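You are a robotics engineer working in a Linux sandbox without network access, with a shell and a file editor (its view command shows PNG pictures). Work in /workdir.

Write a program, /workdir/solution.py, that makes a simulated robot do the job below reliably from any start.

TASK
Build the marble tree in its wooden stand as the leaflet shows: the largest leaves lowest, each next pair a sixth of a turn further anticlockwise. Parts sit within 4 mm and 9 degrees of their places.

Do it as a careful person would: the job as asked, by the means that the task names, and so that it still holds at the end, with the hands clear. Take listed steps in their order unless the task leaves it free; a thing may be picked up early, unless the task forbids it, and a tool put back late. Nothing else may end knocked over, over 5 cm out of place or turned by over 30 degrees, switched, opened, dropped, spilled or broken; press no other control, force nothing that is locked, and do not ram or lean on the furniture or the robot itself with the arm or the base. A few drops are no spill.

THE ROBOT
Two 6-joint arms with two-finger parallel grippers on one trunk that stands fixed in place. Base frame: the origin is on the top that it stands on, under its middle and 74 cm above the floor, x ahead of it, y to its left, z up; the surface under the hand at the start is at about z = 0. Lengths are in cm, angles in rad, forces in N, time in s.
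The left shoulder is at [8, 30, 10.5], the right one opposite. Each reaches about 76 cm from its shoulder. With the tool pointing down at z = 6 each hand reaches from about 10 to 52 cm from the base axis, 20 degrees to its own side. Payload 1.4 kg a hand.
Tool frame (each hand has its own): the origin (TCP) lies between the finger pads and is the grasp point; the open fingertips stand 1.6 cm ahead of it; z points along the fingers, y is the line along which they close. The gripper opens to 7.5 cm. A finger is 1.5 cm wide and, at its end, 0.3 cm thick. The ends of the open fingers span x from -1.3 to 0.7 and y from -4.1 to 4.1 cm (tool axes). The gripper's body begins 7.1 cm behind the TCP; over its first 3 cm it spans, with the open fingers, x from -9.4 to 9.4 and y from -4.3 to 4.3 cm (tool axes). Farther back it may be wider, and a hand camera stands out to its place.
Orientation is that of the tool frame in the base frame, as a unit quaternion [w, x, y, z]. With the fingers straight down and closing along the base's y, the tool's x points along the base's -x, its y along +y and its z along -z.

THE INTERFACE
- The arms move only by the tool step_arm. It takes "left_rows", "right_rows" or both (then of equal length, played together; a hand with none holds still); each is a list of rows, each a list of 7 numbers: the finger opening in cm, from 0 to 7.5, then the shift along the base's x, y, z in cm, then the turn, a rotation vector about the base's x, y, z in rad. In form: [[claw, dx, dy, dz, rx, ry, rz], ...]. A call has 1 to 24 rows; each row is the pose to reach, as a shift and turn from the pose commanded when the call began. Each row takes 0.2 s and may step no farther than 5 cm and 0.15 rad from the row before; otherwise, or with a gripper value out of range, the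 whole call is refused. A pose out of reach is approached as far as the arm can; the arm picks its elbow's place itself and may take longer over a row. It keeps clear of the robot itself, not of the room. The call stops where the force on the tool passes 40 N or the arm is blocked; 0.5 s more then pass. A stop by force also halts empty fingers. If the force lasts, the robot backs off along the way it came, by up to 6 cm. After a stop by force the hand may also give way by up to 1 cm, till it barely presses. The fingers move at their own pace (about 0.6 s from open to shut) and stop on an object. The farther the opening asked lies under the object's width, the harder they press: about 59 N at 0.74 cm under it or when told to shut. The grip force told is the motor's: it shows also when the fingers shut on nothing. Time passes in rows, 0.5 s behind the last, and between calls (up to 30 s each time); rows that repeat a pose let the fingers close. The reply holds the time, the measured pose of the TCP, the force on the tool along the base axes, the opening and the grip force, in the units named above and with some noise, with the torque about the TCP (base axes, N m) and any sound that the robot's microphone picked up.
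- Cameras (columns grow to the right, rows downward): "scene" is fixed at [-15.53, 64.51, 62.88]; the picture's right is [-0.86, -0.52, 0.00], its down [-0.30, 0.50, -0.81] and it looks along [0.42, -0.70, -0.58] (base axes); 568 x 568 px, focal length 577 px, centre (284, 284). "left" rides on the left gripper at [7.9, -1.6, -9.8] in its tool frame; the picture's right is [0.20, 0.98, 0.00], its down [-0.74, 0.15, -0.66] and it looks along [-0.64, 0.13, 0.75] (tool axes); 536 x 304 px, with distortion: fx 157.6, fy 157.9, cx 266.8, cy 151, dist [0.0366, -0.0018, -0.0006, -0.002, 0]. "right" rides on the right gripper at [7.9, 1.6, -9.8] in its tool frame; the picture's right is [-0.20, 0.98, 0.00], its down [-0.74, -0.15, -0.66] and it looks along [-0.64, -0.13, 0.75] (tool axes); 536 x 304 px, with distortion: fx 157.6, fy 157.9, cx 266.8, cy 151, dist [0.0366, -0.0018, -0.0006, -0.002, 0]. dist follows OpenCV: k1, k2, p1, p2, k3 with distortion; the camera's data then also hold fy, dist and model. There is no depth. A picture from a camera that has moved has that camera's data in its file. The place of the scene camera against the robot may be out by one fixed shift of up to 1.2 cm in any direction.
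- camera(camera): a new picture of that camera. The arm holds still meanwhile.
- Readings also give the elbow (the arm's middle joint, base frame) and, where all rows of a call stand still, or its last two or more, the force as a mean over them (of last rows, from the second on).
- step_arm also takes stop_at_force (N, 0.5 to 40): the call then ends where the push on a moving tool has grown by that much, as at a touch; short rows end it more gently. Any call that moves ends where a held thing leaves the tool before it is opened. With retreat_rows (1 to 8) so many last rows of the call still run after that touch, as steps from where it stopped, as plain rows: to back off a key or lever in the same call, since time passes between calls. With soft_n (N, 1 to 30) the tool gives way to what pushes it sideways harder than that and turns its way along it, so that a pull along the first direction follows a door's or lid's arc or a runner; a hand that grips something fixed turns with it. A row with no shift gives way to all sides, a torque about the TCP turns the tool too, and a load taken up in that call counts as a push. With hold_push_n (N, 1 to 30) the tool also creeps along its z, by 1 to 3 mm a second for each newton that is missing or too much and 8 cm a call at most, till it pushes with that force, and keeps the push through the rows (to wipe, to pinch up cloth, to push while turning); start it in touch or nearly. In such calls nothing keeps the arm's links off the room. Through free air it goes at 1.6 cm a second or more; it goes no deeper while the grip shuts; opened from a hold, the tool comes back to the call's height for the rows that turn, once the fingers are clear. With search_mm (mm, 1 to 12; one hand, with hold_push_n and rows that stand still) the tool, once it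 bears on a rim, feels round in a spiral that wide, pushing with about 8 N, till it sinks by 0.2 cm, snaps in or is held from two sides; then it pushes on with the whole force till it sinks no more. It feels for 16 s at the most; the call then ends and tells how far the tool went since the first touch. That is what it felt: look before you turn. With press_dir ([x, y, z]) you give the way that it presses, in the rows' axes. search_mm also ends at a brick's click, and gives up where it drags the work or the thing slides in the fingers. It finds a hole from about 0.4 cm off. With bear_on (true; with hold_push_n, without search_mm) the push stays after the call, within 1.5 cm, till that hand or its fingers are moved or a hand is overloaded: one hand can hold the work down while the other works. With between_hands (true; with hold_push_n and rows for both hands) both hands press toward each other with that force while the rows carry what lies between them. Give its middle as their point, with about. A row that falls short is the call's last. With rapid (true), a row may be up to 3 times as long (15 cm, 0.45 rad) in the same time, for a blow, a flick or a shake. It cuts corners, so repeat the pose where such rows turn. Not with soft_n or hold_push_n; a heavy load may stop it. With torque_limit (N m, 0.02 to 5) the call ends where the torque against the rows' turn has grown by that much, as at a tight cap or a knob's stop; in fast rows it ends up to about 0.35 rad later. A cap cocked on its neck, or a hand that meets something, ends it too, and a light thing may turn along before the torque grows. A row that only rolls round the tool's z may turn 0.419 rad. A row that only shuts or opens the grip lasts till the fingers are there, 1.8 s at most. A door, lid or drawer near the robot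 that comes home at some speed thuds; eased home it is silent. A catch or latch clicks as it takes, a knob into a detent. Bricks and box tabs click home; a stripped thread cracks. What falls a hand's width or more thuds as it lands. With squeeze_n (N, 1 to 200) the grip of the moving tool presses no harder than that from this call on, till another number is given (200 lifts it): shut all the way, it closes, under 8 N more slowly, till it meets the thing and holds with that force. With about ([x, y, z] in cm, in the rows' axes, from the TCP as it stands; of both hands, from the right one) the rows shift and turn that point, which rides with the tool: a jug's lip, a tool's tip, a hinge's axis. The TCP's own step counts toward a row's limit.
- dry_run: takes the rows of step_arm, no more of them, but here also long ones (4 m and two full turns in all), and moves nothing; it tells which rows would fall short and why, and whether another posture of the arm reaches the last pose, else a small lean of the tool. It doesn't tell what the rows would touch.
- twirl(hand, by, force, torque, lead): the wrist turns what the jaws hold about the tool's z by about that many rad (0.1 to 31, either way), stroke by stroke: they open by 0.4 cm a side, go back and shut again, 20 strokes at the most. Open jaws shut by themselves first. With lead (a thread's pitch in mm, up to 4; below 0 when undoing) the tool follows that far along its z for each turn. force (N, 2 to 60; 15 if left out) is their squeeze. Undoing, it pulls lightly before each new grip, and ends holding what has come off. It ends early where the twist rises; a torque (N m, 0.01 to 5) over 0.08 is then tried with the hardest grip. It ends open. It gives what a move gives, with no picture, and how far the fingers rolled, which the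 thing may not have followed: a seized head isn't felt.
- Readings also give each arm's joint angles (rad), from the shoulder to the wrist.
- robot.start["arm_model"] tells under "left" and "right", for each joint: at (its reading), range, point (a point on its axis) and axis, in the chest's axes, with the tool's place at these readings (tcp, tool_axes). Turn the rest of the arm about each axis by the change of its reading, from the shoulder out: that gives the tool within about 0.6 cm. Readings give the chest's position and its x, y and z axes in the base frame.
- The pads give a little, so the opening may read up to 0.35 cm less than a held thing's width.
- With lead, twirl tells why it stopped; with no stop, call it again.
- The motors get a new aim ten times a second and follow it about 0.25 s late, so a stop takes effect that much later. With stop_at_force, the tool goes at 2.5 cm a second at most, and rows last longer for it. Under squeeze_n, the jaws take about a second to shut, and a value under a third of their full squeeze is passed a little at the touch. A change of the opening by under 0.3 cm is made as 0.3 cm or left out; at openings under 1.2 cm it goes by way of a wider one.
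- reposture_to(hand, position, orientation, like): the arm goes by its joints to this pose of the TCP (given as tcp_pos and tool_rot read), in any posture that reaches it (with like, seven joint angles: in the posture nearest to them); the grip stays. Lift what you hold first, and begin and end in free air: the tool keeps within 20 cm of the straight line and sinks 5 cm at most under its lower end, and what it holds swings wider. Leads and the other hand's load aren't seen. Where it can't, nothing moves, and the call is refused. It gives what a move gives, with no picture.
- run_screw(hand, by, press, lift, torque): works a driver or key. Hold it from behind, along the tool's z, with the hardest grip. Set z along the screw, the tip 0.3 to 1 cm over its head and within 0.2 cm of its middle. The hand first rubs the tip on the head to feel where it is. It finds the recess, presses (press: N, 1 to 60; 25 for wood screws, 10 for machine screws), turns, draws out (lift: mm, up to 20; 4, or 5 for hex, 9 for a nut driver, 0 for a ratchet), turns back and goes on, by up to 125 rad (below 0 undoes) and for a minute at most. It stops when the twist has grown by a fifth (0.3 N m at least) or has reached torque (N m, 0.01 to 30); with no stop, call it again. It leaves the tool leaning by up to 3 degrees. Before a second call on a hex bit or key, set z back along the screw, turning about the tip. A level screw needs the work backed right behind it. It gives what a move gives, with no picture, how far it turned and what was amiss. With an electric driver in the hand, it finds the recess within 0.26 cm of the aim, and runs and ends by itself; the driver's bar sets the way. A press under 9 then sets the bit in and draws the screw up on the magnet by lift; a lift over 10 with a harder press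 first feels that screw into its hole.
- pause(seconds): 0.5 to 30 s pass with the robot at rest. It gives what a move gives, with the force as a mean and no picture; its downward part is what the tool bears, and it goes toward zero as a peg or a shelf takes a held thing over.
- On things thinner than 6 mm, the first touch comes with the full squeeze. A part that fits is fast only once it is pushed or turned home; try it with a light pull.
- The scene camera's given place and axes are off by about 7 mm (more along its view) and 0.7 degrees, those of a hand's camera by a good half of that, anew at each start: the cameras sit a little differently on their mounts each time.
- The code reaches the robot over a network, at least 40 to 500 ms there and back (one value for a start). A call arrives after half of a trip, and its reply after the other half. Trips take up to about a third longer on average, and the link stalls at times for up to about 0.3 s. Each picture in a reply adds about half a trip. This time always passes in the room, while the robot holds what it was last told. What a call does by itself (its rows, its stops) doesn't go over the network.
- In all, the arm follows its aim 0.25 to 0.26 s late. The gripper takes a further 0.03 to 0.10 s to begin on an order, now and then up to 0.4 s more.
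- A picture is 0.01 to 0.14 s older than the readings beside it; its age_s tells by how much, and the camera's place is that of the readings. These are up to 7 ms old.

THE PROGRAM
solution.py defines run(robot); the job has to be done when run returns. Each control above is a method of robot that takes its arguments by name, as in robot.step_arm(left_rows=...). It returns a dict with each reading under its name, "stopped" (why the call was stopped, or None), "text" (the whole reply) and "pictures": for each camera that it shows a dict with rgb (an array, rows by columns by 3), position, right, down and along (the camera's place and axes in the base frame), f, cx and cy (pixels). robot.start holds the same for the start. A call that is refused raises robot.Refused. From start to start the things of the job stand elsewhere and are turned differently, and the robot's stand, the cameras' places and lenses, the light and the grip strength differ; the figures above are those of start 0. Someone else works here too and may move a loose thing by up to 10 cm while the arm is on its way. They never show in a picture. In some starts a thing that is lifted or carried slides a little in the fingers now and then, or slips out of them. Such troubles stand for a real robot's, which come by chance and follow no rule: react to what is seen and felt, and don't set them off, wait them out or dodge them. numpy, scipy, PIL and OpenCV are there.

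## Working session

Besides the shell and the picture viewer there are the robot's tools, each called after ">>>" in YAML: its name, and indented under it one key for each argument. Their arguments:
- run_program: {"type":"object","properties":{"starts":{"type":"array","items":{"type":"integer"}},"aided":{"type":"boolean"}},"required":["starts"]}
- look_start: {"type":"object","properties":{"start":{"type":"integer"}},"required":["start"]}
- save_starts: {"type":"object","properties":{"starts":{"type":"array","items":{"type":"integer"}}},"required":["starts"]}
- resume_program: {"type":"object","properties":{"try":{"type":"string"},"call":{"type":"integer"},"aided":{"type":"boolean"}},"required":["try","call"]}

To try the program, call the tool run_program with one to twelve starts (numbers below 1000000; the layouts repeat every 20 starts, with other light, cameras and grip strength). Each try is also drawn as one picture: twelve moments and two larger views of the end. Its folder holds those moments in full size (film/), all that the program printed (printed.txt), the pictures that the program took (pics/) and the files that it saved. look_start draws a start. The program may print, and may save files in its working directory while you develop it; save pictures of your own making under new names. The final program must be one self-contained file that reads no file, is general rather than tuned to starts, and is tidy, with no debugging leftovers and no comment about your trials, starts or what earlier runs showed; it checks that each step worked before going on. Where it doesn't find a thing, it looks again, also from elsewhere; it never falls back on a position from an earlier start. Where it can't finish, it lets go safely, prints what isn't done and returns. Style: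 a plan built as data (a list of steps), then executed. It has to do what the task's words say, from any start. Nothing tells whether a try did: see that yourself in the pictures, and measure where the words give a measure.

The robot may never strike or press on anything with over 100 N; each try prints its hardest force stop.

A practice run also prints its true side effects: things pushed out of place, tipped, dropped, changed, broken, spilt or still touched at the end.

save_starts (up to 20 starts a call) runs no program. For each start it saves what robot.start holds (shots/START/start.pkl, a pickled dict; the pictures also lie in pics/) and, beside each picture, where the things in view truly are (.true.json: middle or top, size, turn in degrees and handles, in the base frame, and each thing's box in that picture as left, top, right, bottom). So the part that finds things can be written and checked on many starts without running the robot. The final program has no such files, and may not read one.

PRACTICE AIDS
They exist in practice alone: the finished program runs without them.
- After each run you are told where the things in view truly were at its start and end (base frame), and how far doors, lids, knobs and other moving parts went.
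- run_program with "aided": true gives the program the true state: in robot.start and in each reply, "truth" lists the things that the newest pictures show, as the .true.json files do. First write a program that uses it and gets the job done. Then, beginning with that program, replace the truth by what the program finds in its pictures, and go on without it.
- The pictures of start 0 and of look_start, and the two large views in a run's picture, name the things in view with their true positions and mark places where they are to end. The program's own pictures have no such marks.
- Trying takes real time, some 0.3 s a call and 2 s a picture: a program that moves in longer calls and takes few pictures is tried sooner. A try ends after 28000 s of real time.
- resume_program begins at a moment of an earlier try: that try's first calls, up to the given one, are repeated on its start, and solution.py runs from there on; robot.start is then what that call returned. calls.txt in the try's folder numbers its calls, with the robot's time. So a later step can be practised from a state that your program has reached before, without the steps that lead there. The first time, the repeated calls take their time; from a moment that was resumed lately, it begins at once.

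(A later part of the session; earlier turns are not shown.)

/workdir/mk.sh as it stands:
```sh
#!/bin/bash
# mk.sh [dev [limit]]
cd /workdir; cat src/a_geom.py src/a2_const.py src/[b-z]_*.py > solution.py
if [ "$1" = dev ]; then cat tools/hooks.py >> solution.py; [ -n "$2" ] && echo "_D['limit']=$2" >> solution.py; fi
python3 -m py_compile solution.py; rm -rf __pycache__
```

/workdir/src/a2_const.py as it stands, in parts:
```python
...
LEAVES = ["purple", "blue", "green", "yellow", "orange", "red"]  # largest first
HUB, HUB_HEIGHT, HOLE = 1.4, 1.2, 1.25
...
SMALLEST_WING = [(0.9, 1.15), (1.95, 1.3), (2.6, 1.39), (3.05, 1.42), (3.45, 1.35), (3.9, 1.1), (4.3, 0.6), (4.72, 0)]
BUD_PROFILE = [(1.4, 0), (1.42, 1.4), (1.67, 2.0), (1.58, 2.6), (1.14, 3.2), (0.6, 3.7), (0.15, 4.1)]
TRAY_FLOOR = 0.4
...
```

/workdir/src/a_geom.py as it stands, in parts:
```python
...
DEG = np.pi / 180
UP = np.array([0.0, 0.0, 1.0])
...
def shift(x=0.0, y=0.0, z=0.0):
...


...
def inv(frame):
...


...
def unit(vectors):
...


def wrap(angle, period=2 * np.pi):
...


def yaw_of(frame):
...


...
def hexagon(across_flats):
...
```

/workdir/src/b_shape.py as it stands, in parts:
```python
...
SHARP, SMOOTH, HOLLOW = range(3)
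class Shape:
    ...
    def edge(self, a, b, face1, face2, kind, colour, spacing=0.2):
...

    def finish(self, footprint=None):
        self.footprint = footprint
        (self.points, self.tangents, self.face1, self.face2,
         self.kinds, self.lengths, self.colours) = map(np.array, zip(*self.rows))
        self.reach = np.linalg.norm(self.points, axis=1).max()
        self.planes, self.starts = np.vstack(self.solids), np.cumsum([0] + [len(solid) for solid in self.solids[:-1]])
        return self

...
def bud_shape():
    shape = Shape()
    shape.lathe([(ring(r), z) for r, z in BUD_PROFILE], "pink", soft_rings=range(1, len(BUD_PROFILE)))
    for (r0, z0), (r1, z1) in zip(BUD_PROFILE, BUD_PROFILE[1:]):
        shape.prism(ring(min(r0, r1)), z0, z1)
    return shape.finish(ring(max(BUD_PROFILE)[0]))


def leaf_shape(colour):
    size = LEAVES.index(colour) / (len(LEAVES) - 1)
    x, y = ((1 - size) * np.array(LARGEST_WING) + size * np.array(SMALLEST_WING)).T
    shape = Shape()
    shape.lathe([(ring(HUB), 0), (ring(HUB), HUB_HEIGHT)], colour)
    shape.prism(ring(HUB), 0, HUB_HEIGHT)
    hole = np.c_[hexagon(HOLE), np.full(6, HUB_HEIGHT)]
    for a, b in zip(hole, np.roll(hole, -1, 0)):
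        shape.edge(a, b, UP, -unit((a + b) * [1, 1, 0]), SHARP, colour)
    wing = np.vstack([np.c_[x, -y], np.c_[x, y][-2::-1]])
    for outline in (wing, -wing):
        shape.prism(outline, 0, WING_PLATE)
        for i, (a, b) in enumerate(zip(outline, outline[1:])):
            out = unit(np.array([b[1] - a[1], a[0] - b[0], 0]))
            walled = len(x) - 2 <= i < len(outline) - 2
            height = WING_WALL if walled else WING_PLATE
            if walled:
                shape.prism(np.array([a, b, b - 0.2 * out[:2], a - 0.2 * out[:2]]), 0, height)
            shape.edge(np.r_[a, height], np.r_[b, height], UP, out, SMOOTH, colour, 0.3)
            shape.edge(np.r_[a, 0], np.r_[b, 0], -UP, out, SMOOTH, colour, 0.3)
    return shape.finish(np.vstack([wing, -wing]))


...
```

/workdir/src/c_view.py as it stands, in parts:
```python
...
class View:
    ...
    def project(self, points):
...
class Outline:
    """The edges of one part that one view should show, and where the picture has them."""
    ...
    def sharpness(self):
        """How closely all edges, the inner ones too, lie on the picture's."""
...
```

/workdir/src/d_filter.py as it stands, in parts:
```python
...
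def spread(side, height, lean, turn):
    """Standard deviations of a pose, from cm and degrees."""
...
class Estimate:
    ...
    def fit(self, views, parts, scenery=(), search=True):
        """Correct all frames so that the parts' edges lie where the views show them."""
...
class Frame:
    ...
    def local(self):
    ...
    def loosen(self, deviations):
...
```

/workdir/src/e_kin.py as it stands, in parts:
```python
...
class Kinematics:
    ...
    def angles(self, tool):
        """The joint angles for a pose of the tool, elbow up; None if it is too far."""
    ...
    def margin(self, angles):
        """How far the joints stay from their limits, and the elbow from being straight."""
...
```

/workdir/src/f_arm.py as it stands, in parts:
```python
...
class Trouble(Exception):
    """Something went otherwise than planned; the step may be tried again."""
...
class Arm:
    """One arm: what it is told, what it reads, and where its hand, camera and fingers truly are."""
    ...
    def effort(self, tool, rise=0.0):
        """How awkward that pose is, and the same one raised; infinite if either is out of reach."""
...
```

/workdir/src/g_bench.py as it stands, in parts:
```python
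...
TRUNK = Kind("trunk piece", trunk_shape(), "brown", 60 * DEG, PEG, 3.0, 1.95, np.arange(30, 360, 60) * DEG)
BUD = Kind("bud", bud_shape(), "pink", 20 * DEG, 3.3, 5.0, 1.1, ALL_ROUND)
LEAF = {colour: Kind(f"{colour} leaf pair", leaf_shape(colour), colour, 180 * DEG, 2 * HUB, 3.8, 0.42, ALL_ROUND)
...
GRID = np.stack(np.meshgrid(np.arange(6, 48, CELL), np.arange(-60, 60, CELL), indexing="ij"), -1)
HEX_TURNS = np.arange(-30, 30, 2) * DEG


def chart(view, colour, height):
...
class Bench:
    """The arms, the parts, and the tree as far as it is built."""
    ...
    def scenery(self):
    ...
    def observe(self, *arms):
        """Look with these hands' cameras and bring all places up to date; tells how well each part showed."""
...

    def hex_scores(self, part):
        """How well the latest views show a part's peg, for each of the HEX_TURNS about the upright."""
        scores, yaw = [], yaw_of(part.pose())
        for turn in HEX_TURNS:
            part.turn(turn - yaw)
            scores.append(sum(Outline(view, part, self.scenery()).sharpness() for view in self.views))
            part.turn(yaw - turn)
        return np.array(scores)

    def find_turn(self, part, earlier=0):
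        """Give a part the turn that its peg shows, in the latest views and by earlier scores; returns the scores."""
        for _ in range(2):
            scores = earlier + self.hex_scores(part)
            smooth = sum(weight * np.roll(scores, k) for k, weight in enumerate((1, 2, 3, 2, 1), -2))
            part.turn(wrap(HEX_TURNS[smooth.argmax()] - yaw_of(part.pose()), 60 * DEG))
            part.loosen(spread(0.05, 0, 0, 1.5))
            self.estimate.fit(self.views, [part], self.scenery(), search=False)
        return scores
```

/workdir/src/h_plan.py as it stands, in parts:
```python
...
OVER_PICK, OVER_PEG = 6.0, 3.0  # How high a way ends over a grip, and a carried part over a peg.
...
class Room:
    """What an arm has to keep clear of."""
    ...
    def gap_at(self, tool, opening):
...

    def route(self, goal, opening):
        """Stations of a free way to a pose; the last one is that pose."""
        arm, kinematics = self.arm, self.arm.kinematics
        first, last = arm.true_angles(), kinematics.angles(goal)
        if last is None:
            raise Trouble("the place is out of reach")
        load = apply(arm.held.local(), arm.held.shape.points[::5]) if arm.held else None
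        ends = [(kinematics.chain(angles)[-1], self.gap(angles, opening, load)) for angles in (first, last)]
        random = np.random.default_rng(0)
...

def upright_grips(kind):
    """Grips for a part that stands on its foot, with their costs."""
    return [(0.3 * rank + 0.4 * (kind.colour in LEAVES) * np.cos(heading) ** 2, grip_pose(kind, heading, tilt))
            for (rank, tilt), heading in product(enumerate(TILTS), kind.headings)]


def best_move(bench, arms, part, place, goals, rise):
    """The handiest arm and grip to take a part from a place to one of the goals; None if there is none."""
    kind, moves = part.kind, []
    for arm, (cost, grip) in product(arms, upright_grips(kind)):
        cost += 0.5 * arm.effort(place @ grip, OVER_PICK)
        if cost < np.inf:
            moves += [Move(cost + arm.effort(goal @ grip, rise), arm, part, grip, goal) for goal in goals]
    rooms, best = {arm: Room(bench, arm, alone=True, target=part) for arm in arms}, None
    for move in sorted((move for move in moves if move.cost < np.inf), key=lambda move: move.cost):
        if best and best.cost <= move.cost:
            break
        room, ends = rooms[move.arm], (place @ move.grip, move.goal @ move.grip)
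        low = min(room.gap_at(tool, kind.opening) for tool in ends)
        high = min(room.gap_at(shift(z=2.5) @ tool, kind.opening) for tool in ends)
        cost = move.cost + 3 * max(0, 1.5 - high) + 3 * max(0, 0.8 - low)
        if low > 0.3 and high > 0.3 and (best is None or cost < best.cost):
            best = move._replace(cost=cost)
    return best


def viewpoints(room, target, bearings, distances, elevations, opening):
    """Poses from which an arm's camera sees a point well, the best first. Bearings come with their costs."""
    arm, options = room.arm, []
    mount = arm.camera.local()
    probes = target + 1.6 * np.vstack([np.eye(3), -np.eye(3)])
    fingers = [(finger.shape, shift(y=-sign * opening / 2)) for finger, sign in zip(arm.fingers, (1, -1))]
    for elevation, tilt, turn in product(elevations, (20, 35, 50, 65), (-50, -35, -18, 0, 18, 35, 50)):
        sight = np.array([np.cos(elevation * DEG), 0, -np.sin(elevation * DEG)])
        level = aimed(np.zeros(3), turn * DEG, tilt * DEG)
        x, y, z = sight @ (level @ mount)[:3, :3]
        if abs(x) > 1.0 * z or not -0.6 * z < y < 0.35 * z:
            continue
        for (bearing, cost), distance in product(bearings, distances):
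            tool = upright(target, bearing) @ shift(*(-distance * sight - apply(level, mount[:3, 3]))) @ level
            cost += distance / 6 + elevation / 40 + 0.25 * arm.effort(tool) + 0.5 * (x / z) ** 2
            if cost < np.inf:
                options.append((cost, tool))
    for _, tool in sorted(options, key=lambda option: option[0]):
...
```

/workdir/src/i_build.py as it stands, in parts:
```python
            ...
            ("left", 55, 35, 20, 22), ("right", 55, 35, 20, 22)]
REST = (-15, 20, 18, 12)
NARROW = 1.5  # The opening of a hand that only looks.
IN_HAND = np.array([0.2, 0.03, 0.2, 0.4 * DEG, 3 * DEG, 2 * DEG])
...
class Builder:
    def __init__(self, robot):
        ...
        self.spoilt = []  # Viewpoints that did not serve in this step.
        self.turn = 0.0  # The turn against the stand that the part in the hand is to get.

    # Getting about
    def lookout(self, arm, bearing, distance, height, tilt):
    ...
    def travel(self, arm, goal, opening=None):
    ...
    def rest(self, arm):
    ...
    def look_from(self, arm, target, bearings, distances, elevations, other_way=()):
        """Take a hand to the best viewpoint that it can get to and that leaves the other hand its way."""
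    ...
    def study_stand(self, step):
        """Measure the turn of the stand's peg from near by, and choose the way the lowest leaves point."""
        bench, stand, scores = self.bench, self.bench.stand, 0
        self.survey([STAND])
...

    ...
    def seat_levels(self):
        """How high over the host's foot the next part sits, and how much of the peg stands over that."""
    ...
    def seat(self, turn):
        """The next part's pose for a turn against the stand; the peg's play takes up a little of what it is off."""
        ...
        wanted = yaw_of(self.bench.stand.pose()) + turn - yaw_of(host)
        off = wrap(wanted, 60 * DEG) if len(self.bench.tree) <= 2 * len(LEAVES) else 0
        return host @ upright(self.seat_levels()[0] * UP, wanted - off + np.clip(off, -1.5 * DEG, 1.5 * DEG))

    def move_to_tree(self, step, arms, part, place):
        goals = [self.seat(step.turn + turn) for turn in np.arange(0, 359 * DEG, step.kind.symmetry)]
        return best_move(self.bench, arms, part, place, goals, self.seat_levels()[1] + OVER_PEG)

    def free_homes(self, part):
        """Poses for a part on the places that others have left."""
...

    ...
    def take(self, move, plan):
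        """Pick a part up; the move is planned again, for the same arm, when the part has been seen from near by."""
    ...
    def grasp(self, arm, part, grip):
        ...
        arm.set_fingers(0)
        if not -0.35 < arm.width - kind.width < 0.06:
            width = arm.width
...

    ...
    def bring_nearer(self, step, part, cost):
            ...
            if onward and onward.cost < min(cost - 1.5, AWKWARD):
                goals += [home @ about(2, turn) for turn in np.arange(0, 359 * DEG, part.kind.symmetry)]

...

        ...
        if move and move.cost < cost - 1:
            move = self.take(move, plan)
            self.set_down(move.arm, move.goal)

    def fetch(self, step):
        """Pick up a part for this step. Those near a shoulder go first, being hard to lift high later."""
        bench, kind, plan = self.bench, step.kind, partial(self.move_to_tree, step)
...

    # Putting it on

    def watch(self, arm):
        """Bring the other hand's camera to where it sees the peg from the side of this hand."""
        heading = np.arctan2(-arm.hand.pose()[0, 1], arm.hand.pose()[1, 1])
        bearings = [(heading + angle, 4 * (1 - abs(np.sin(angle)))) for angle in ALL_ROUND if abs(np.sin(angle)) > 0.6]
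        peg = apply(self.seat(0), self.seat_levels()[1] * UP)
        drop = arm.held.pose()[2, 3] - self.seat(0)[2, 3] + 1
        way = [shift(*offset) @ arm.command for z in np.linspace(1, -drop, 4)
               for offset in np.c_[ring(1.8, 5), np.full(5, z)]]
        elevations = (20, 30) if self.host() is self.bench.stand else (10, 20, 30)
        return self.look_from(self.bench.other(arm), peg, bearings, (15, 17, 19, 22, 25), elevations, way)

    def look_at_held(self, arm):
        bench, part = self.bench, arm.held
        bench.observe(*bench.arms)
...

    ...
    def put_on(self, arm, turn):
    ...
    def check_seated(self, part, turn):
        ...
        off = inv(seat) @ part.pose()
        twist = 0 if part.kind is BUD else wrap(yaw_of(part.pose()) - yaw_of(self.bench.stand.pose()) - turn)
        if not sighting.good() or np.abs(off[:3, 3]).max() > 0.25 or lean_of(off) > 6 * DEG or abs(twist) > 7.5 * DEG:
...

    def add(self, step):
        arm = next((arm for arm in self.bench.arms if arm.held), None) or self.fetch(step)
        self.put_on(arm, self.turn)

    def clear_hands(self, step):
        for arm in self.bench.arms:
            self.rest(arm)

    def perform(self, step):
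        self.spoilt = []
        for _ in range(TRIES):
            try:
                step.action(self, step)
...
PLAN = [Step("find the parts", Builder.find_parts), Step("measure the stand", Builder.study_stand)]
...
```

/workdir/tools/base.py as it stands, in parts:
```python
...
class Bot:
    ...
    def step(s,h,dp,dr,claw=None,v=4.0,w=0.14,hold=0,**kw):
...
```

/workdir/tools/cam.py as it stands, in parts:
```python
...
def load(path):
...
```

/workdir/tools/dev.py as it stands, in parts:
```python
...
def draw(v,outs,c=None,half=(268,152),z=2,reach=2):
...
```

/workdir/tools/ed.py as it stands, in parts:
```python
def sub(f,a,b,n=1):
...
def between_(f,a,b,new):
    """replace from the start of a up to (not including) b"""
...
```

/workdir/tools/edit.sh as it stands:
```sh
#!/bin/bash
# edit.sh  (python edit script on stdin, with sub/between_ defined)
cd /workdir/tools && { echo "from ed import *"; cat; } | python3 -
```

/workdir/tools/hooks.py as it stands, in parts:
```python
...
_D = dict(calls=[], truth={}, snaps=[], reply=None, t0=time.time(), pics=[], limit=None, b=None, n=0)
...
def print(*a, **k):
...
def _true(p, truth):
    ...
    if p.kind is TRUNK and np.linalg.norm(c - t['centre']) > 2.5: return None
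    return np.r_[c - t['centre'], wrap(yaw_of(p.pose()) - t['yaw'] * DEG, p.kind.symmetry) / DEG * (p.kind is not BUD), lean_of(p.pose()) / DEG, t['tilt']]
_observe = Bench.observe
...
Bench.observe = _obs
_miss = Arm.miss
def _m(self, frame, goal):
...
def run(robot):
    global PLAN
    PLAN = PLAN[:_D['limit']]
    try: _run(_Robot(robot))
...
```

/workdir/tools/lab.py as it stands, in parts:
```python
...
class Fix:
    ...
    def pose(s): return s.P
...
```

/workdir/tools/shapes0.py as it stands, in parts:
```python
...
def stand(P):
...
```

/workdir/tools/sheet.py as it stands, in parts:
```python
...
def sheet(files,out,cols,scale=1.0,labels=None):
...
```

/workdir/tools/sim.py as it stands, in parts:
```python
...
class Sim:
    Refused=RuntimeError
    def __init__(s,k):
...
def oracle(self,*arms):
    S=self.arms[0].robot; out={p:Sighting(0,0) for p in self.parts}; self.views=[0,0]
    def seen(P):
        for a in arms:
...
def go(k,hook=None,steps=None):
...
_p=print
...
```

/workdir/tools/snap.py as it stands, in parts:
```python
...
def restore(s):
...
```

```bash
cd /workdir && sed -n 93,174p runs/020_start12/debug.txt | cut -c1-170 | grep -v "settle" | head -60; python3 - <<'E'
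import pickle,numpy as np
s=pickle.load(open('/workdir/shots/0/start.pkl','rb'))
print(np.round(s['arm_model']['right']['range'],2).tolist())
E
```

```text
== put on the blue leaves call107 t=170.9 real=251
  move right cost 2.00 at [23.22 27.63  0.39] tilt 40 heading -0 to [32.33 -9.36  5.8 ]
  look#23 call110 r blu0.93 gre0.92 red0.93
      ABS [-0.41  0.32 -0.01  0.8   0.32  0.  ]
  look#24 call112 r blu0.90 gre0.86 red0.87
      ABS [-0.39  0.32 -0.01  0.72  0.3   0.  ]
    grasp call115 miss [ 0.13  0.04 -0.04] [-0.19 -0.55 -0.21] lead [-0.05 -0.08 -0.99] F [0.0, -1.7, 0.5] w 3.8
  look#25 call123 lr sta0.89 pur0.60 blu0.90 yel0.95 ora0.87 tru0.90 tru1.00 tru0.85 |216/221 150/193 139/176 181/306
      REL [-0.05 -0.07  0.07  0.7 ] lean [0.73 1.  ] host [-0.13  0.16  0.  ]
  look#26 call130 lr sta0.91 pur0.54 blu0.90 yel0.94 ora0.93 tru0.87 tru0.83 tru0.75 |209/218 151/207 145/176 153/272
      REL [-0.01 -0.07  0.15  1.32] lean [0.08 0.  ] host [-0.07  0.09  0.  ]
    line_up call130 miss [0.01 0.03 0.25] [-0.05  0.06 -0.1 ] lead [ 0.1   0.   -0.47] F [-0.3, 0.8, 0.9] w 2.7
  look#27 call137 lr sta0.60 pur0.46 blu0.87 yel0.69 ora0.92 tru0.74 tru0.75 tru0.62 |202/218 122/197 139/176 130/278
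      REL [ 0.04 -0.09  0.15  1.14] lean [0.21 0.  ] host [-0.06  0.07  0.  ]
    line_up call137 miss [ 0.04 -0.02  0.05] [-0.2   0.13 -0.29] lead [ 0.04 -0.02 -0.36] F [0.4, 0.5, 0.7] w 2.7
    go call138 miss [0.99 0.12 2.29] [ 0.24 -2.54  0.06] lead [ 0.04 -0.02 -0.36] F [-1.1, -0.7, 4.9] w 2.7
    go call139 miss [1.14 0.18 2.3 ] [ 0.71 -3.52  0.05] lead [ 0.04 -0.02 -0.36] F [-0.4, -0.4, 5.5] w 2.7
    go call140 miss [1.16 0.1  2.3 ] [ 0.31 -4.2  -0.32] lead [ 0.04 -0.02 -0.36] F [-1.2, -2.0, 4.0] w 2.7
    put_on call140 miss [1.16 0.1  2.3 ] [ 0.31 -4.2  -0.32] lead [ 0.04 -0.02 -0.36] F [-1.2, -2.0, 4.0] w 2.7
  look#28 call144 lr sta0.79 pur0.55 blu0.85 yel0.50 ora0.89 tru0.74 tru0.52 tru0.89 |197/215 125/213 137/176 173/273
      REL [-0.12 -0.19  0.19  1.12] lean [0.56 0.  ] host [0.05 0.08 0.  ]
  look#29 call150 lr sta0.79 pur0.52 blu0.85 yel0.48 ora0.92 tru0.73 tru0.61 tru0.82 |201/219 119/203 133/173 158/281
      REL [-0.15 -0.23  0.21  1.12] lean [0.09 1.  ] host [0.14 0.1  0.  ]
    line_up call150 miss [ 0.03 -0.05  0.01] [-0.05 -0.06 -0.28] lead [ 0.13  0.05 -0.35] F [0.9, 0.0, -0.1] w 2.7
    go call151 miss [1.07 0.09 2.41] [ 0.12 -2.82 -0.02] lead [ 0.13  0.05 -0.35] F [-0.6, -1.1, 4.8] w 2.7
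    go call152 miss [1.29 0.21 2.42] [ 0.38 -3.66 -0.23] lead [ 0.13  0.05 -0.35] F [-0.7, -0.2, 5.0] w 2.7
    go call153 miss [1.36 0.1  2.42] [ 0.3  -4.09 -0.43] lead [ 0.13  0.05 -0.35] F [-1.9, -2.0, 4.8] w 2.7
    put_on call153 miss [1.36 0.1  2.42] [ 0.3  -4.09 -0.43] lead [ 0.13  0.05 -0.35] F [-1.9, -2.0, 4.8] w 2.7
  look#30 call157 lr sta0.63 pur0.44 blu0.86 yel0.44 ora0.90 tru0.73 tru0.40 tru0.88 |203/217 116/215 127/166 143/278
      REL [-0.13 -0.22  0.23  1.83] lean [0.77 0.  ] host [-0.32  0.12  0.  ]
  look#31 call163 lr sta0.54 pur0.49 blu0.84 yel0.62 ora0.94 tru0.72 tru0.36 tru0.92 |199/218 114/211 125/168 162/281
      REL [-0.18 -0.17  0.22  1.12] lean [0.42 1.  ] host [-0.23  0.16  0.  ]
    line_up call163 miss [0.03 0.01 0.12] [-0.31  0.02 -0.19] lead [ 0.06  0.05 -0.4 ] F [-0.3, 0.6, 0.8] w 2.7
    go call164 miss [1.11 0.21 2.47] [ 0.16 -3.18  0.13] lead [ 0.06  0.05 -0.4 ] F [-1.4, -1.3, 6.0] w 2.7
    go call165 miss [1.17 0.22 2.47] [ 0.59 -3.77 -0.07] lead [ 0.06  0.05 -0.4 ] F [-1.5, -0.2, 4.5] w 2.7
    go call166 miss [1.24 0.24 2.48] [ 0.66 -4.29  0.01] lead [ 0.06  0.05 -0.4 ] F [-1.4, -2.3, 5.0] w 2.7
    put_on call166 miss [1.24 0.24 2.48] [ 0.66 -4.29  0.01] lead [ 0.06  0.05 -0.4 ] F [-1.4, -2.3, 5.0] w 2.7
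Trouble: the blue leaf pair does not go onto the peg.
  look#32 call174 lr sta0.76 pur0.60 blu0.92 gre0.97 yel0.87 ora0.89 tru0.80 tru0.45 tru0.87 |208/215 285/425 141/162 176/279
      REL [-0.04  0.03  0.07  0.37] lean [0.79 1.  ] host [0.38 0.08 0.  ]
  look#33 call181 lr sta0.71 pur0.53 blu0.94 gre1.00 yel0.84 ora0.93 tru0.84 tru0.27 tru0.92 |209/217 271/423 149/164 144/275
      REL [0.02 0.01 0.15 0.82] lean [0.2 1. ] host [0.46 0.11 0.  ]
    line_up call181 miss [ 0.1  -0.06  0.15] [-0.11 -0.06 -0.36] lead [ 0.17 -0.02 -0.24] F [1.1, 0.2, 0.2] w 2.7
  look#34 call184 lr sta0.69 pur0.52 blu0.92 gre1.00 yel0.82 ora0.93 tru0.86 tru0.26 tru0.84 |199/214 254/409 149/164 159/279
      REL [ 0.   -0.07  0.08  0.71] lean [0.22 1.  ] host [0.61 0.15 0.  ]
    line_up call184 miss [0.02 0.02 0.08] [-0.07 -0.06 -0.41] lead [ 0.15 -0.04 -0.28] F [-1.0, 0.4, 0.0] w 2.7
    go call185 miss [ 0.05 -0.08  1.06] [-0.08  0.03 -0.41] lead [ 0.15 -0.04 -0.28] F [-0.4, 0.6, 0.9] w 2.7
    go call186 miss [ 0.04 -0.05 -0.07] [-0.08  0.02 -0.43] lead [ 0.15 -0.04 -0.28] F [-0.7, -1.5, 2.0] w 2.7
  look#35 call190 lr sta0.65 pur0.68 blu0.89 gre1.00 yel0.67 ora0.90 tru0.71 tru0.14 tru0.94 |296/337 220/320 199/216 143/210
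      REL [-0.07  0.05  0.   -0.16] lean [0.17 0.  ] host [1.91 0.13 0.  ]
== put on trunk piece 3 call190 t=298.7 real=448
[[-2.58, 3.02], [-1.54, 2.06], [0.0, 0.0], [0.03, 3.05], [-1.54, 1.54], [0.03, 3.11], [-2.06, 2.06]]
```

```bash
cd /workdir && tools/edit.sh <<'E'
sub('a2_const.py','BUD_PROFILE = [(1.4, 0), (1.42, 1.4), (1.67, 2.0), (1.58, 2.6), (1.14, 3.2), (0.6, 3.7), (0.15, 4.1)]','BUD_PROFILE = [(1.4, 0), (1.42, 1.4), (1.67, 2.0), (1.55, 2.55), (1.1, 3.15), (0.6, 3.7), (0.15, 4.1)]')
sub('b_shape.py','''    def finish(self, footprint=None):''','''    def socket(self, height, face, colour):
        corners = np.c_[hexagon(HOLE), np.full(6, height)]
        for a, b in zip(corners, np.roll(corners, -1, 0)):
            self.edge(a, b, face, -unit((a + b) * [1, 1, 0]), SHARP, colour)

    def finish(self, footprint=None):''')
between_('b_shape.py','    hole = np.c_[hexagon(HOLE), np.full(6, HUB_HEIGHT)]','    wing = np.vstack','    shape.socket(HUB_HEIGHT, UP, colour)\n')
sub('b_shape.py','''    for (r0, z0), (r1, z1) in zip(BUD_PROFILE''','''    shape.socket(0, -UP, "pink")
    for (r0, z0), (r1, z1) in zip(BUD_PROFILE''')
sub('g_bench.py','"pink", 20 * DEG, 3.3','"pink", 60 * DEG, 3.3')
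sub('h_plan.py','(20, 35, 50, 65), (-50','(20, 35, 50, 65, 80, 95), (-50')
sub('h_plan.py','cost += distance / 6 + elevation / 40','cost += distance / 6 + abs(elevation - elevations[0]) / 40')
sub('i_build.py','''    # Putting it on
''','''    # Putting it on

    def study_socket(self, arm):
        """Show the underside of the part in the hand to the other hand's camera, to see how its socket is turned."""
        bench, part, other, scores = self.bench, arm.held, self.bench.other(arm), 0
        self.rest(other)
        self.travel(arm, self.lookout(arm, *SHOWING))
        for _ in range(2):
            place = part.pose()
            ahead, upward = np.arctan2(place[1, 2], place[0, 2]), np.arcsin(place[2, 2]) / DEG
            bearings = [(ahead + k * DEG, abs(k) / 40) for k in range(-50, 51, 10)]
            self.spoilt.append(self.look_from(other, place[:3, 3], bearings, (12, 14, 16, 19), -upward + np.array([10, 25, -5])))
            bench.observe(*bench.arms)
            scores = bench.find_turn(part, scores)
''')
sub('i_build.py','''REST = (-15, 20, 18, 12)
''','''REST, SHOWING = (-15, 20, 18, 12), (60, 30, 36, 85)
''')
sub('i_build.py','''        self.put_on(arm, self.turn)
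''','''        if step.kind is BUD:
            self.study_socket(arm)
        self.put_on(arm, self.turn)
''')
sub('i_build.py','''        return self.look_from(self.bench.other(arm), peg''','''        way = [tool for tool in way if arm.kinematics.margin(arm.kinematics.angles(tool)) > 0.03]
        return self.look_from(self.bench.other(arm), peg''')
E
cat tools/ed.py; cat tools/dev.py; sed -n 1,12p src/b_shape.py >/dev/null; grep -n "socket" -A1 src/b_shape.py
```

```text
def sub(f,a,b,n=1):
    f='/workdir/src/'+f if '/' not in f else f
    s=open(f).read(); assert s.count(a)>=1,(f,a); open(f,'w').write(s.replace(a,b) if n==0 else s.replace(a,b,n))
def between_(f,a,b,new):
    """replace from the start of a up to (not including) b"""
    f='/workdir/src/'+f if '/' not in f else f
    s=open(f).read(); i=s.index(a); j=len(s) if b is None else s.index(b,i); open(f,'w').write(s[:i]+new+s[j:])
import sys,pickle,json,glob,time
sys.path.insert(0,'/workdir/tools')
from sheet import sheet
for _f in sorted(glob.glob('/workdir/src/[a-z]*.py'),key=lambda f:f.replace('a_geom','a0')): exec(compile(open(_f).read(),_f,'exec'))
np.set_printoptions(precision=2,suppress=True,linewidth=200)
def told(p): return pose(Rotation.from_matrix(np.array([p['right'],p['down'],p['along']]).T).as_matrix(),p['position'])
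def kind_of(n): return {'trunk piece':'trunk','tree stand':'stand','pink bud':'bud'}.get(n,n.split()[0] if 'pair' in n else None)
def shapes(): return dict(trunk=trunk_shape(),stand=stand_shape(),bud=bud_shape(),**{c:leaf_shape(c) for c in LEAVES})
CO=dict(trunk='brown',stand='brown',bud='pink',**{c:c for c in LEAVES})
def draw(v,outs,c=None,half=(268,152),z=2,reach=2):
    x0,y0=(0,0) if c is None else (int(c[0]-half[0]),int(c[1]-half[1]))
    M=np.array([[z,0,-x0*z],[0,z,-y0*z]],float)
    im=cv2.warpAffine(np.clip(v.image,0,255).astype(np.uint8)[:,:,::-1],M,(int(2*half[0]*z),int(2*half[1]*z)),flags=cv2.INTER_CUBIC)
    for o in outs:
        if o.view is not v or not len(o): continue
        off,tr=o.match(reach)
        for p,b,t,f in zip(o.pixels(),o.border,tr,off):
            cv2.circle(im,tuple(np.round((p-[x0,y0])*z).astype(int)),1 if z>2 else 0,((255,255,0) if b else (255,255,255)) if t>.2 and abs(f)<1.2 else (0,0,255),-1)
    return im
def toolpose(r,h): return pose(Rotation.from_quat(np.roll(r[h+'_tool_rot'],-1)).as_matrix(),r[h+'_tcp_pos'])
46:    def socket(self, height, face, colour):
47-        corners = np.c_[hexagon(HOLE), np.full(6, height)]
--
92:    shape.socket(0, -UP, "pink")
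93-    for (r0, z0), (r1, z1) in zip(BUD_PROFILE, BUD_PROFILE[1:]):
--
104:    shape.socket(HUB_HEIGHT, UP, colour)
105-    wing = np.vstack([np.c_[x, -y], np.c_[x, y][-2::-1]])
```

```bash
cd /workdir && tools/edit.sh <<'E'
between_('g_bench.py','    def hex_scores(self, part):',None,'''    def hex_scores(self, part):
        """How well the latest views would show a part after each of the HEX_TURNS."""
        scores = []
        for turn in HEX_TURNS:
            part.turn(turn)
            scores.append(sum(Outline(view, part, self.scenery()).sharpness() for view in self.views))
            part.turn(-turn)
        return np.array(scores)

    def find_turn(self, part, earlier=np.zeros(len(HEX_TURNS))):
        """Give a part the turn that its peg or socket shows, now and by earlier scores; returns the new scores."""
        for _ in range(2):
            scores = earlier + self.hex_scores(part)
            best = sum(weight * np.roll(scores, k) for k, weight in enumerate((1, 2, 3, 2, 1), -2)).argmax()
            part.turn(HEX_TURNS[best])
            earlier, scores = np.roll([earlier, scores], len(HEX_TURNS) // 2 - best, axis=1)
            part.loosen(spread(0.05, 0, 0, 1.5))
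            self.estimate.fit(self.views, [part], self.scenery(), search=False)
        return scores
''')
sub('i_build.py','bench, stand, scores = self.bench, self.bench.stand, 0','bench, stand, scores = self.bench, self.bench.stand, NO_SCORES')
sub('i_build.py','self.bench.other(arm), 0\n','self.bench.other(arm), NO_SCORES\n')
sub('g_bench.py','earlier=np.zeros(len(HEX_TURNS))','earlier=NO_SCORES')
sub('g_bench.py','''HEX_TURNS = np.arange(-30, 30, 2) * DEG
''','''HEX_TURNS = np.arange(-30, 30, 2) * DEG
NO_SCORES = np.zeros(len(HEX_TURNS))
''')
sub('/workdir/tools/hooks.py',"    PLAN = PLAN[:_D['limit']]","    PLAN = [PLAN[i] for i in _D['limit']] if isinstance(_D['limit'], tuple) else PLAN[:_D['limit']]")
sub('/workdir/tools/hooks.py',"/ DEG * (p.kind is not BUD)","/ DEG")
sub('/workdir/tools/hooks.py',"_miss = Arm.miss","""_ft = Bench.find_turn
def _f(self, part, *a):
    s = _ft(self, part, *a); print('    turn', part.kind.name, s.round().astype(int), _true(part, _D['last'])); return s
Bench.find_turn = _f
_miss = Arm.miss""")
sub('/workdir/tools/sim.py',"    def seen(P):","    if S.trace: _p(' look',[(a.side,a.hand.pose()[:3,3].round(),(a.angles/DEG).round()) for a in arms])\n    def seen(P):")
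sub('/workdir/tools/sim.py',"    Refused=RuntimeError","    Refused=RuntimeError; trace=False")
E
cat > tools/t1.py <<'E'
from sim import *
import sim,dev
dev.PLAN=[dev.PLAN[i] for i in (0,1,14)]
Sim.trace=True
for k in map(int,sys.argv[1:]): go(k)
E
python3 tools/t1.py 0 4 2>&1 | cut -c1-260 | grep -E "left.*right|calls"
```

```text
 look [('left', array([31., -4., 35.]), array([-42.,   3.,  70.,  50.,  39.,  22.])), ('right', array([21., -4., 36.]), array([ 60., -41., 115.,  21.,  -0.,  -0.]))]
 look [('left', array([31., -1., 38.]), array([-38., -13.,  92.,  23.,  36.,   7.])), ('right', array([21., -4., 36.]), array([ 60., -41., 115.,  21.,  -0.,  -0.]))]
 look [('left', array([19.,  0., 11.]), array([-53., -13., 128.,  27.,  36.,  37.])), ('right', array([29., -9.,  7.]), array([ 41.,  -4., 123.,  36.,  -5., -10.]))]
 look [('left', array([19.,  0., 11.]), array([-53., -13., 128.,  27.,  36.,  37.])), ('right', array([29., -9.,  6.]), array([ 41.,  -4., 124.,  35.,  -5., -10.]))]
 look [('left', array([19.,  0., 11.]), array([-53., -13., 128.,  27.,  36.,  37.])), ('right', array([29., -9., 10.]), array([ 41.,  -6., 117.,  44.,  -5., -10.]))]
0 calls 26 rows 207 cpu 2 [26]Done: the marble tree is built.
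 look [('left', array([31., -4., 35.]), array([-41.,   3.,  70.,  50.,  39.,  22.])), ('right', array([21., -4., 36.]), array([ 60., -41., 115.,  21.,   0.,   0.]))]
 look [('left', array([31., -1., 38.]), array([-38., -13.,  93.,  23.,  36.,   7.])), ('right', array([21., -4., 36.]), array([ 60., -41., 115.,  21.,   0.,   0.]))]
 look [('left', array([17.,  1., 10.]), array([-51.,  -5., 121.,  45.,  47.,  65.])), ('right', array([28., -8.,  7.]), array([ 44.,  -2., 122.,  36.,  -1.,  -2.]))]
 look [('left', array([17.,  1., 10.]), array([-51.,  -5., 121.,  45.,  47.,  65.])), ('right', array([28., -8.,  6.]), array([ 44.,  -2., 123.,  34.,  -1.,  -2.]))]
 look [('left', array([17.,  1., 10.]), array([-51.,  -5., 121.,  45.,  47.,  65.])), ('right', array([28., -8., 10.]), array([ 44.,  -4., 115.,  43.,  -1.,  -2.]))]
4 calls 27 rows 217 cpu 3 [27]Done: the marble tree is built.
```

```bash
cd /workdir && tools/edit.sh <<'E'
sub('h_plan.py','''    def route(self, goal, opening):''','''    def tightness(self, tool, opening):
        """The cost of coming down to a pose where there is little room; infinite where there is none."""
        low, high = (self.gap_at(shift(z=z) @ tool, opening) for z in (0, 2.5))
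        return 3 * max(0, 1.5 - high) + 3 * max(0, 0.8 - low) if min(low, high) > 0.3 else np.inf

    def route(self, goal, opening):''')
between_('h_plan.py','        room, ends = rooms[move.arm]','    return best\n','''        cost = move.cost + sum(rooms[move.arm].tightness(end @ move.grip, kind.opening) for end in (place, move.goal))
        if cost < (best.cost if best else np.inf):
            best = move._replace(cost=cost)
''')
sub('i_build.py',"wrap(wanted, 60 * DEG) if len(self.bench.tree) <= 2 * len(LEAVES) else 0","wrap(wanted, 60 * DEG)")
sub('i_build.py',"0 if part.kind is BUD else wrap(","wrap(")
sub('i_build.py',"        self.turn = 0.0  # The turn against the stand that the part in the hand is to get.\n","")
sub('i_build.py','''        move = self.take(move, plan)
        off = yaw_of(move.goal) - yaw_of(bench.stand.pose()) - step.turn
        self.turn = step.turn + off - wrap(off, kind.symmetry)
        return move.arm
''','''        return self.take(move, plan).arm
''')
between_('i_build.py','    def move_to_tree(','    def free_homes','''    def move_to_tree(self, step, arms, part, place):
        goals = [self.seat(turn) for turn in step.turn + like_turns(step.kind)]
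        return best_move(self.bench, arms, part, place, goals, self.seat_levels()[1] + OVER_PEG)

''')
sub('i_build.py',"for turn in np.arange(0, 359 * DEG, part.kind.symmetry)]","for turn in like_turns(part.kind)]")
sub('h_plan.py','''def upright_grips(kind):''','''def like_turns(kind):
    """The turns after which a part looks the same."""
    return np.arange(0, 359 * DEG, kind.symmetry)


def best_goal(bench, arm, goals, rise):
    """The number of the goal to which a hand brings its part most easily; None if it gets to none."""
    room, part = Room(bench, arm, alone=True), arm.held
    tools = [goal @ inv(part.local()) for goal in goals]
    costs = [arm.effort(tool, rise) + room.tightness(tool, part.kind.opening) for tool in tools]
    return int(np.argmin(costs)) if min(costs, default=np.inf) < np.inf else None


def upright_grips(kind):''')
between_('i_build.py','    def add(self, step):','    def clear_hands','''    def add(self, step):
        bench = self.bench
        arm = next((arm for arm in bench.arms if arm.held), None) or self.fetch(step)
        if step.kind is BUD:
            self.study_socket(arm)
        turns = step.turn + like_turns(step.kind)
        best = best_goal(bench, arm, [self.seat(turn) for turn in turns], self.seat_levels()[1] + OVER_PEG)
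        if best is None:
            raise Trouble("this grip does not reach the tree")
        self.put_on(arm, turns[best])

''')
sub('i_build.py',"arm.width - kind.width < 0.06","arm.width - kind.width < -0.02")
E
python3 tools/t1.py 0 4 2>&1 | cut -c1-260 | grep -E "calls"; ./mk.sh dev "(0,1,14)"; cat tools/snap.py
```

```text
0 calls 26 rows 207 cpu 2 [26]Done: the marble tree is built.
4 calls 27 rows 217 cpu 2 [27]Done: the marble tree is built.
from dev import *
class Fake:
    def __init__(s,k): s.start=pickle.load(open(f'shots/{k%20}/start.pkl','rb')); s.pics={}
    def camera(s,camera): return {'pictures':{camera:s.pics[camera]}}
_B={}
def frames(b): return [f for a in b.arms for f in (a.hand,a.camera,*a.fingers)]+b.parts
def load(run): return pickle.load(open(sorted(glob.glob(f'/workdir/runs/{run}*/snaps.pkl'))[0],'rb'))
def restore(s):
    if 'b' not in _B: _B['r']=Fake(0); _B['b']=Bench(_B['r'])
    b=_B['b']; F=frames(b); b.estimate.restore(s['est'])
    for f,(p,base,basis,found,way) in zip(F,s['frames']):
        f.parent=None if p is None else F[p]; f.base=base.copy(); f.basis=basis.copy(); f.found=found; f.in_the_way=way
    n=0
    for f in [f for a in b.arms for f in (a.hand,*a.fingers,a.camera)]+b.parts: f.index=np.arange(f.basis.shape[1])+n; n+=len(f.index)
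    b.tree=[b.parts[i] for i in s['tree']]
    for a,(ang,w,held,g) in zip(b.arms,s['arms']): a.angles,a.width,a.gains=ang,w,g; a.held=None if held is None else b.parts[held]
    _B['r'].pics={c:p for c,p,_ in s['pics']}
    return b,[b.arms[c=='right'] for c,_,_ in s['pics']],[t for _,_,T in s['pics'] for t in T]
def outs(b,v): return [Outline(v,p,b.scenery()) for p in b.scenery() if v.may_show(p)]
if __name__=='__main__':
    # snap.py run zoom(0=full) looks...
    S=load(sys.argv[1]); z=float(sys.argv[2]); ims=[]
    for i in map(int,sys.argv[3:]):
        b,arms,T=restore(S[i]); s=b.observe(*arms)
        print(i,' '.join(f'{p.kind.name[:3] if p.kind else "f"}{v.confirmed:.0f}/{v.expected:.0f}' for p,v in s.items() if v.expected>0))
        held=[a.held for a in b.arms if a.held]
        for v in b.views:
            if z==0: ims.append(draw(v,outs(b,v),z=1.2))
            else:
                c=v.project((held[0] if held else b.tree[-1]).pose()[:3,3]) if len(arms)==2 else (268,80)
                ims.append(draw(v,outs(b,v),c,(320/z,200/z),z))
    sheet(ims,'view/a.png',2)
```

>>> run_program:
  starts: [4,2]
  aided: true

```text
start 4: the program ran to its end; ended at 126 s after 61 calls; force stops 0; side effects: none; picture: runs/021_start4/film.png
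truly, at the start (base frame, cm): tree stand middle [28.8, -7.7, 1.4], turned -179.0 degrees; trunk piece middle [21.5, -30.3, 2.3], turned -74.0 degrees; purple leaf pair middle [30.4, 13.4, 1.0], turned -90.0 degrees; trunk piece middle [22.7, -36.4, 2.3], turned -93.0 degrees; blue leaf pair middle [22.1, 25.8, 1.0], turned -83.0 degrees; trunk piece middle [23.8, -42.5, 2.3], turned -57.0 degrees; green leaf pair middle [37.5, 27.1, 1.0], turned -92.0 degrees; trunk piece middle [27.6, -29.2, 2.3], turned -70.0 degrees; yellow leaf pair middle [38.1, 11.9, 1.0], turned -81.0 degrees; trunk piece middle [28.8, -35.3, 2.3], turned -85.0 degrees; orange leaf pair middle [22.8, 10.6, 1.0], turned -94.0 degrees; trunk piece middle [29.9, -41.4, 2.3], turned -62.0 degrees; red leaf pair middle [29.7, 28.6, 1.0], turned -79.0 degrees; pink bud middle [34.9, -34.1, 2.5], turned -69.0 degrees; marble tree leaflet middle [55.0, -24.8, 13.3], turned -87.0 degrees; trunk tray middle [28.8, -35.3, 0.5], turned -79.0 degrees
truly, at the end (base frame, cm): tree stand middle [28.8, -7.7, 1.4], turned -179.0 degrees; trunk piece middle [21.5, -30.3, 2.3], turned -74.0 degrees; purple leaf pair middle [30.4, 13.4, 1.0], turned -90.0 degrees; trunk piece middle [22.7, -36.4, 2.3], turned -93.0 degrees; blue leaf pair middle [22.1, 25.8, 1.0], turned -83.0 degrees; trunk piece middle [23.8, -42.5, 2.3], turned -57.0 degrees; green leaf pair middle [37.5, 27.1, 1.0], turned -92.0 degrees; trunk piece middle [27.6, -29.2, 2.3], turned -70.0 degrees; yellow leaf pair middle [38.1, 11.9, 1.0], turned -81.0 degrees; trunk piece middle [28.8, -35.3, 2.3], turned -85.0 degrees; orange leaf pair middle [22.8, 10.6, 1.0], turned -94.0 degrees; trunk piece middle [29.9, -41.4, 2.3], turned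 -62.0 degrees; red leaf pair middle [29.7, 28.6, 1.0], turned -79.0 degrees; pink bud middle [28.8, -7.7, 3.7], turned 0.0 degrees; leaf tray middle [30.1, 19.5, 0.5], turned -87.0 degrees; trunk tray middle [28.8, -35.3, 0.5], turned -79.0 degrees
Done: the marble tree is built.

start 2: the program ran to its end; ended at 72 s after 46 calls; force stops 0; side effects: none; picture: runs/021_start2/film.png
truly, at the start (base frame, cm): tree stand middle [28.0, -7.6, 1.4], turned -95.0 degrees; trunk piece middle [25.9, -25.0, 2.3], turned -95.0 degrees; purple leaf pair middle [30.1, 14.8, 1.0], turned -97.0 degrees; trunk piece middle [24.9, -31.1, 2.3], turned -114.0 degrees; blue leaf pair middle [23.2, 28.1, 1.0], turned -90.0 degrees; trunk piece middle [23.8, -37.2, 2.3], turned -78.0 degrees; green leaf pair middle [38.6, 27.7, 1.0], turned -99.0 degrees; trunk piece middle [32.1, -26.0, 2.3], turned -91.0 degrees; yellow leaf pair middle [37.7, 12.5, 1.0], turned -88.0 degrees; trunk piece middle [31.0, -32.1, 2.3], turned -106.0 degrees; orange leaf pair middle [22.3, 12.9, 1.0], turned -101.0 degrees; trunk piece middle [29.9, -38.2, 2.3], turned -83.0 degrees; red leaf pair middle [31.0, 30.0, 1.0], turned -86.0 degrees; pink bud middle [37.1, -33.2, 2.5], turned -90.0 degrees; trunk tray middle [31.0, -32.1, 0.5], turned -100.0 degrees; leaf tray middle [30.5, 20.9, 0.5], turned -94.0 degrees
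truly, at the end (base frame, cm): tree stand middle [28.0, -7.6, 1.4], turned -95.0 degrees; trunk piece middle [25.9, -25.0, 2.3], turned -95.0 degrees; purple leaf pair middle [30.1, 14.8, 1.0], turned -97.0 degrees; trunk piece middle [24.9, -31.1, 2.3], turned -114.0 degrees; blue leaf pair middle [23.2, 28.1, 1.0], turned -90.0 degrees; trunk piece middle [23.8, -37.2, 2.3], turned -78.0 degrees; green leaf pair middle [38.6, 27.7, 1.0], turned -99.0 degrees; trunk piece middle [32.1, -26.0, 2.3], turned -91.0 degrees; yellow leaf pair middle [37.7, 12.5, 1.0], turned -88.0 degrees; trunk piece middle [31.0, -32.1, 2.3], turned -106.0 degrees; orange leaf pair middle [22.3, 12.9, 1.0], turned -101.0 degrees; trunk piece middle [29.9, -38.2, 2.3], turned -83.0 degrees; red leaf pair middle [31.0, 30.0, 1.0], turned -86.0 degrees; pink bud middle [28.0, -7.6, 3.7], turned -35.0 degrees; leaf tray middle [30.5, 20.9, 0.5], turned -94.0 degrees; trunk tray middle [31.0, -32.1, 0.5], turned -100.0 degrees
Done: the marble tree is built.
```

```bash
cd /workdir && for s in 4 2; do sed -n '/== put on the bud/,$p' runs/021_start$s/debug.txt | grep -v -E "settle|  go " | cut -c1-250 | head -30; done
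```

```text
== put on the bud call29 t=56.9 real=54
  move right cost 0.20 at [ 35.43 -34.97   0.39] tilt 25 heading -15 to [29.31 -8.43  1.63]
  look#11 call31 r bud0.95 tru0.90 tru0.86 tru0.96
      ABS [ 0.47 -0.88 -0.05  6.23  0.05  0.  ]
  look#12 call33 r bud1.00 tru0.96 tru0.88 tru0.81 tru0.89
      ABS [ 0.53 -0.88 -0.06  6.25  0.12  0.  ]
    grasp call36 miss [-0.01 -0.01  0.03] [-0.09 -0.52  0.1 ] lead [-0.14 -0.06 -0.4 ] F [0.9, 0.3, 0.3] w 5.04
  look#13 call42 lr bud0.92 |174/174 0/0 81/103 0/0
      REL [-0.05 -0.03  0.29 20.92] lean [57.01 58.  ] host [-0.49  0.2   0.  ]
    turn bud [103 102 106 109 115 111 111 113 116 123 127 127 126 129 133 139 130 122 116 112 118 121 116 111 107 105 110 108 103 105] [ 0.51 -0.71  0.28 17.54 56.94 58.  ]
  look#14 call45 lr bud0.82 |162/174 0/0 62/98 0/0
      REL [ 0.06  0.07  0.33 17.66] lean [57.08 58.  ] host [-0.49  0.2   0.  ]
    turn bud [188 185 194 197 208 205 197 203 203 218 224 225 225 237 246 252 244 227 211 206 214 219 212 199 196 191 196 196 188 189] [ 0.6  -0.63  0.3  16.48 57.16 58.  ]
  look#15 call52 lr sta0.81 pur0.92 gre0.87 yel0.94 ora0.82 bud0.99 |77/77 99/132 106/109 89/100
      REL [-0.04 -0.09  0.03  0.79] lean [2.69 1.  ] host [-0.16  0.19  0.  ]
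  look#16 call55 lr sta0.74 pur0.89 gre0.84 yel0.97 ora0.89 bud0.97 |69/72 73/113 107/109 77/91
      REL [-0.03 -0.02  0.05  1.72] lean [0.73 1.  ] host [-0.18  0.19  0.  ]
    line_up call55 miss [-0.01 -0.01 -0.  ] [-0.2  -0.54 -0.28] lead [-0.12 -0.01 -0.42] F [-0.5, -0.6, 1.0] w 3.08
  look#17 call61 lr sta0.58 pur0.47 gre0.51 yel0.80 ora0.92 bud0.89 |116/131 32/86 135/151 56/64
      REL [0.02 0.05 0.04 0.68] lean [0.62 0.  ] host [-0.11  0.21  0.  ]
Done: the marble tree is built.
== put on the bud call12 t=16.9 real=22
  move right cost 0.25 at [ 37.61 -33.19   0.4 ] tilt 25 heading 15 to [28.24 -7.52  1.62]
  look#5 call14 r sta0.57 bud0.94 tru0.96 tru0.86 tru0.68
      ABS [  0.35  -0.05  -0.03 -29.02   0.21   0.  ]
  look#6 call16 r sta0.30 bud0.99 tru0.95 tru0.72 tru0.75
      ABS [  0.4   -0.08  -0.04 -29.61   0.29   0.  ]
    grasp call18 miss [ 0.1  -0.   -0.08] [-0.22 -0.44 -0.16] lead [-0.04 -0.04 -0.43] F [-0.3, -0.6, 0.6] w 4.96
  look#7 call24 lr bud0.89 |164/171 0/0 75/96 0/0
      REL [ 0.03  0.1   0.45 21.86] lean [56.93 58.  ] host [1.25 0.31 0.  ]
    turn bud [115 112 119 120 127 120 125 122 127 127 129 132 134 138 139 147 134 133 125 129 128 126 118 122 116 123 123 120 117 116] [ 0.29  0.18  0.43 -5.36 56.8  58.  ]
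  look#8 call27 lr bud0.88 |157/172 0/0 75/93 0/0
      REL [ 0.07  0.17  0.37 -6.92] lean [56.92 58.  ] host [1.27 0.3  0.  ]
    turn bud [220 214 225 227 236 233 235 231 241 238 242 252 255 265 270 278 261 256 242 246 245 243 232 236 227 233 228 225 224 222] [ 0.31  0.21  0.33 -6.2  56.96 58.  ]
  look#9 call34 lr sta0.84 pur0.97 blu0.79 gre0.93 yel0.89 ora0.89 red0.93 bud0.90 |75/75 106/133 79/96 104/117
      REL [ 0.07 -0.01  0.   -0.25] lean [0.6 1. ] host [1.43 0.26 0.  ]
  look#10 call39 lr sta0.81 pur0.97 blu0.83 gre0.95 yel0.82 ora0.89 red0.94 bud0.88 |74/74 92/117 77/98 90/110
      REL [ 0.03 -0.04  0.01 -0.09] lean [0.93 1.  ] host [1.41 0.26 0.  ]
    line_up call39 miss [ 0.03 -0.05  0.06] [-0.05 -0.69 -0.09] lead [-0.06 -0.01 -0.41] F [0.1, -0.6, -0.1] w 3.06
  look#11 call46 lr sta0.79 pur0.93 blu0.81 gre0.94 yel0.94 ora0.79 red0.92 bud0.96 |124/130 59/87 138/143 68/73
      REL [-0.04 -0.05 -0.04 -0.57] lean [0.64 0.  ] host [1.53 0.27 0.  ]
Done: the marble tree is built.
```

```bash
cd /workdir && sed -n '1,/== put on the bud/p' runs/021_start4/debug.txt | grep -v "^      " | cut -c1-200; cat > tools/t2.py <<'E'
from snap import *
ims=[]
for run,i in (('021_start4',13),('021_start4',14),('021_start2',7),('021_start2',8)):
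    S=load(run); b,arms,T=restore(S[i]); b.observe(*arms); p=[a.held for a in b.arms if a.held][0]; b.find_turn(p); v=b.views[0]
    c=v.project(p.pose()[:3,3]); ims+=[draw(v,[],c,(28,28),5),draw(v,[Outline(v,p,b.scenery())],c,(28,28),5)]
sheet(ims,'view/a.png',4)
E
python3 tools/t2.py
```

```text
== find the parts call0 t=None real=0
  look#0 call4 l pur0.99 blu0.95 gre0.97 yel0.98 ora0.97 red0.97
  look#1 call7 r sta0.75 bud1.00 tru0.86 tru1.00 tru0.97 tru0.99 tru0.98 tru?0.33
  look#2 call9 r sta0.81 ora0.73 bud0.90 tru0.95 tru?0.07
  look#3 call12 l sta0.70 pur0.99 blu0.88 gre0.97 yel0.94 ora0.98 red0.91
  look#4 call14 l sta0.84 pur0.95 gre0.93 yel0.99 red0.73 tru?0.22
  look#5 call17 r sta0.89 bud0.94 tru?0.08
  look#6 call20 l pur1.00 blu1.00 gre0.97 yel0.99 red0.95
  look#7 call23 r bud0.98 tru0.83 tru0.95 tru1.00 tru1.00 tru0.95 tru0.55
== measure the stand call23 t=44.1 real=43
  look#8 call25 r sta0.95 pur0.94 yel0.78 ora0.72
    turn stand [47 47 46 47 46 49 50 54 55 62 64 68 70 72 75 75 74 71 66 62 60 57 55 52 52 50 51 51 48 47] [ 0.53 -0.71 -0.03  3.19  0.14  0.  ]
  look#9 call27 r sta0.91 pur0.89 blu0.96 yel0.89 ora0.68 red0.91
    turn stand [ 74  74  73  74  76  78  80  81  88  93 103 107 119 129 137 141 138 130 118 108 100  95  89  85  78  76  72  74  76  74] [ 0.51 -0.73 -0.02 -0.43  0.17  0.  ]
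  look#10 call29 r sta0.88 pur0.93 yel0.80 ora0.86
    turn stand [107 107 102 103 105 108 112 118 127 136 150 159 176 188 200 205 202 188 174 159 147 138 133 125 115 113 107 107 107 108] [ 0.51 -0.73 -0.02 -0.44  0.19  0.  ]
== put on the bud call29 t=56.9 real=54
```

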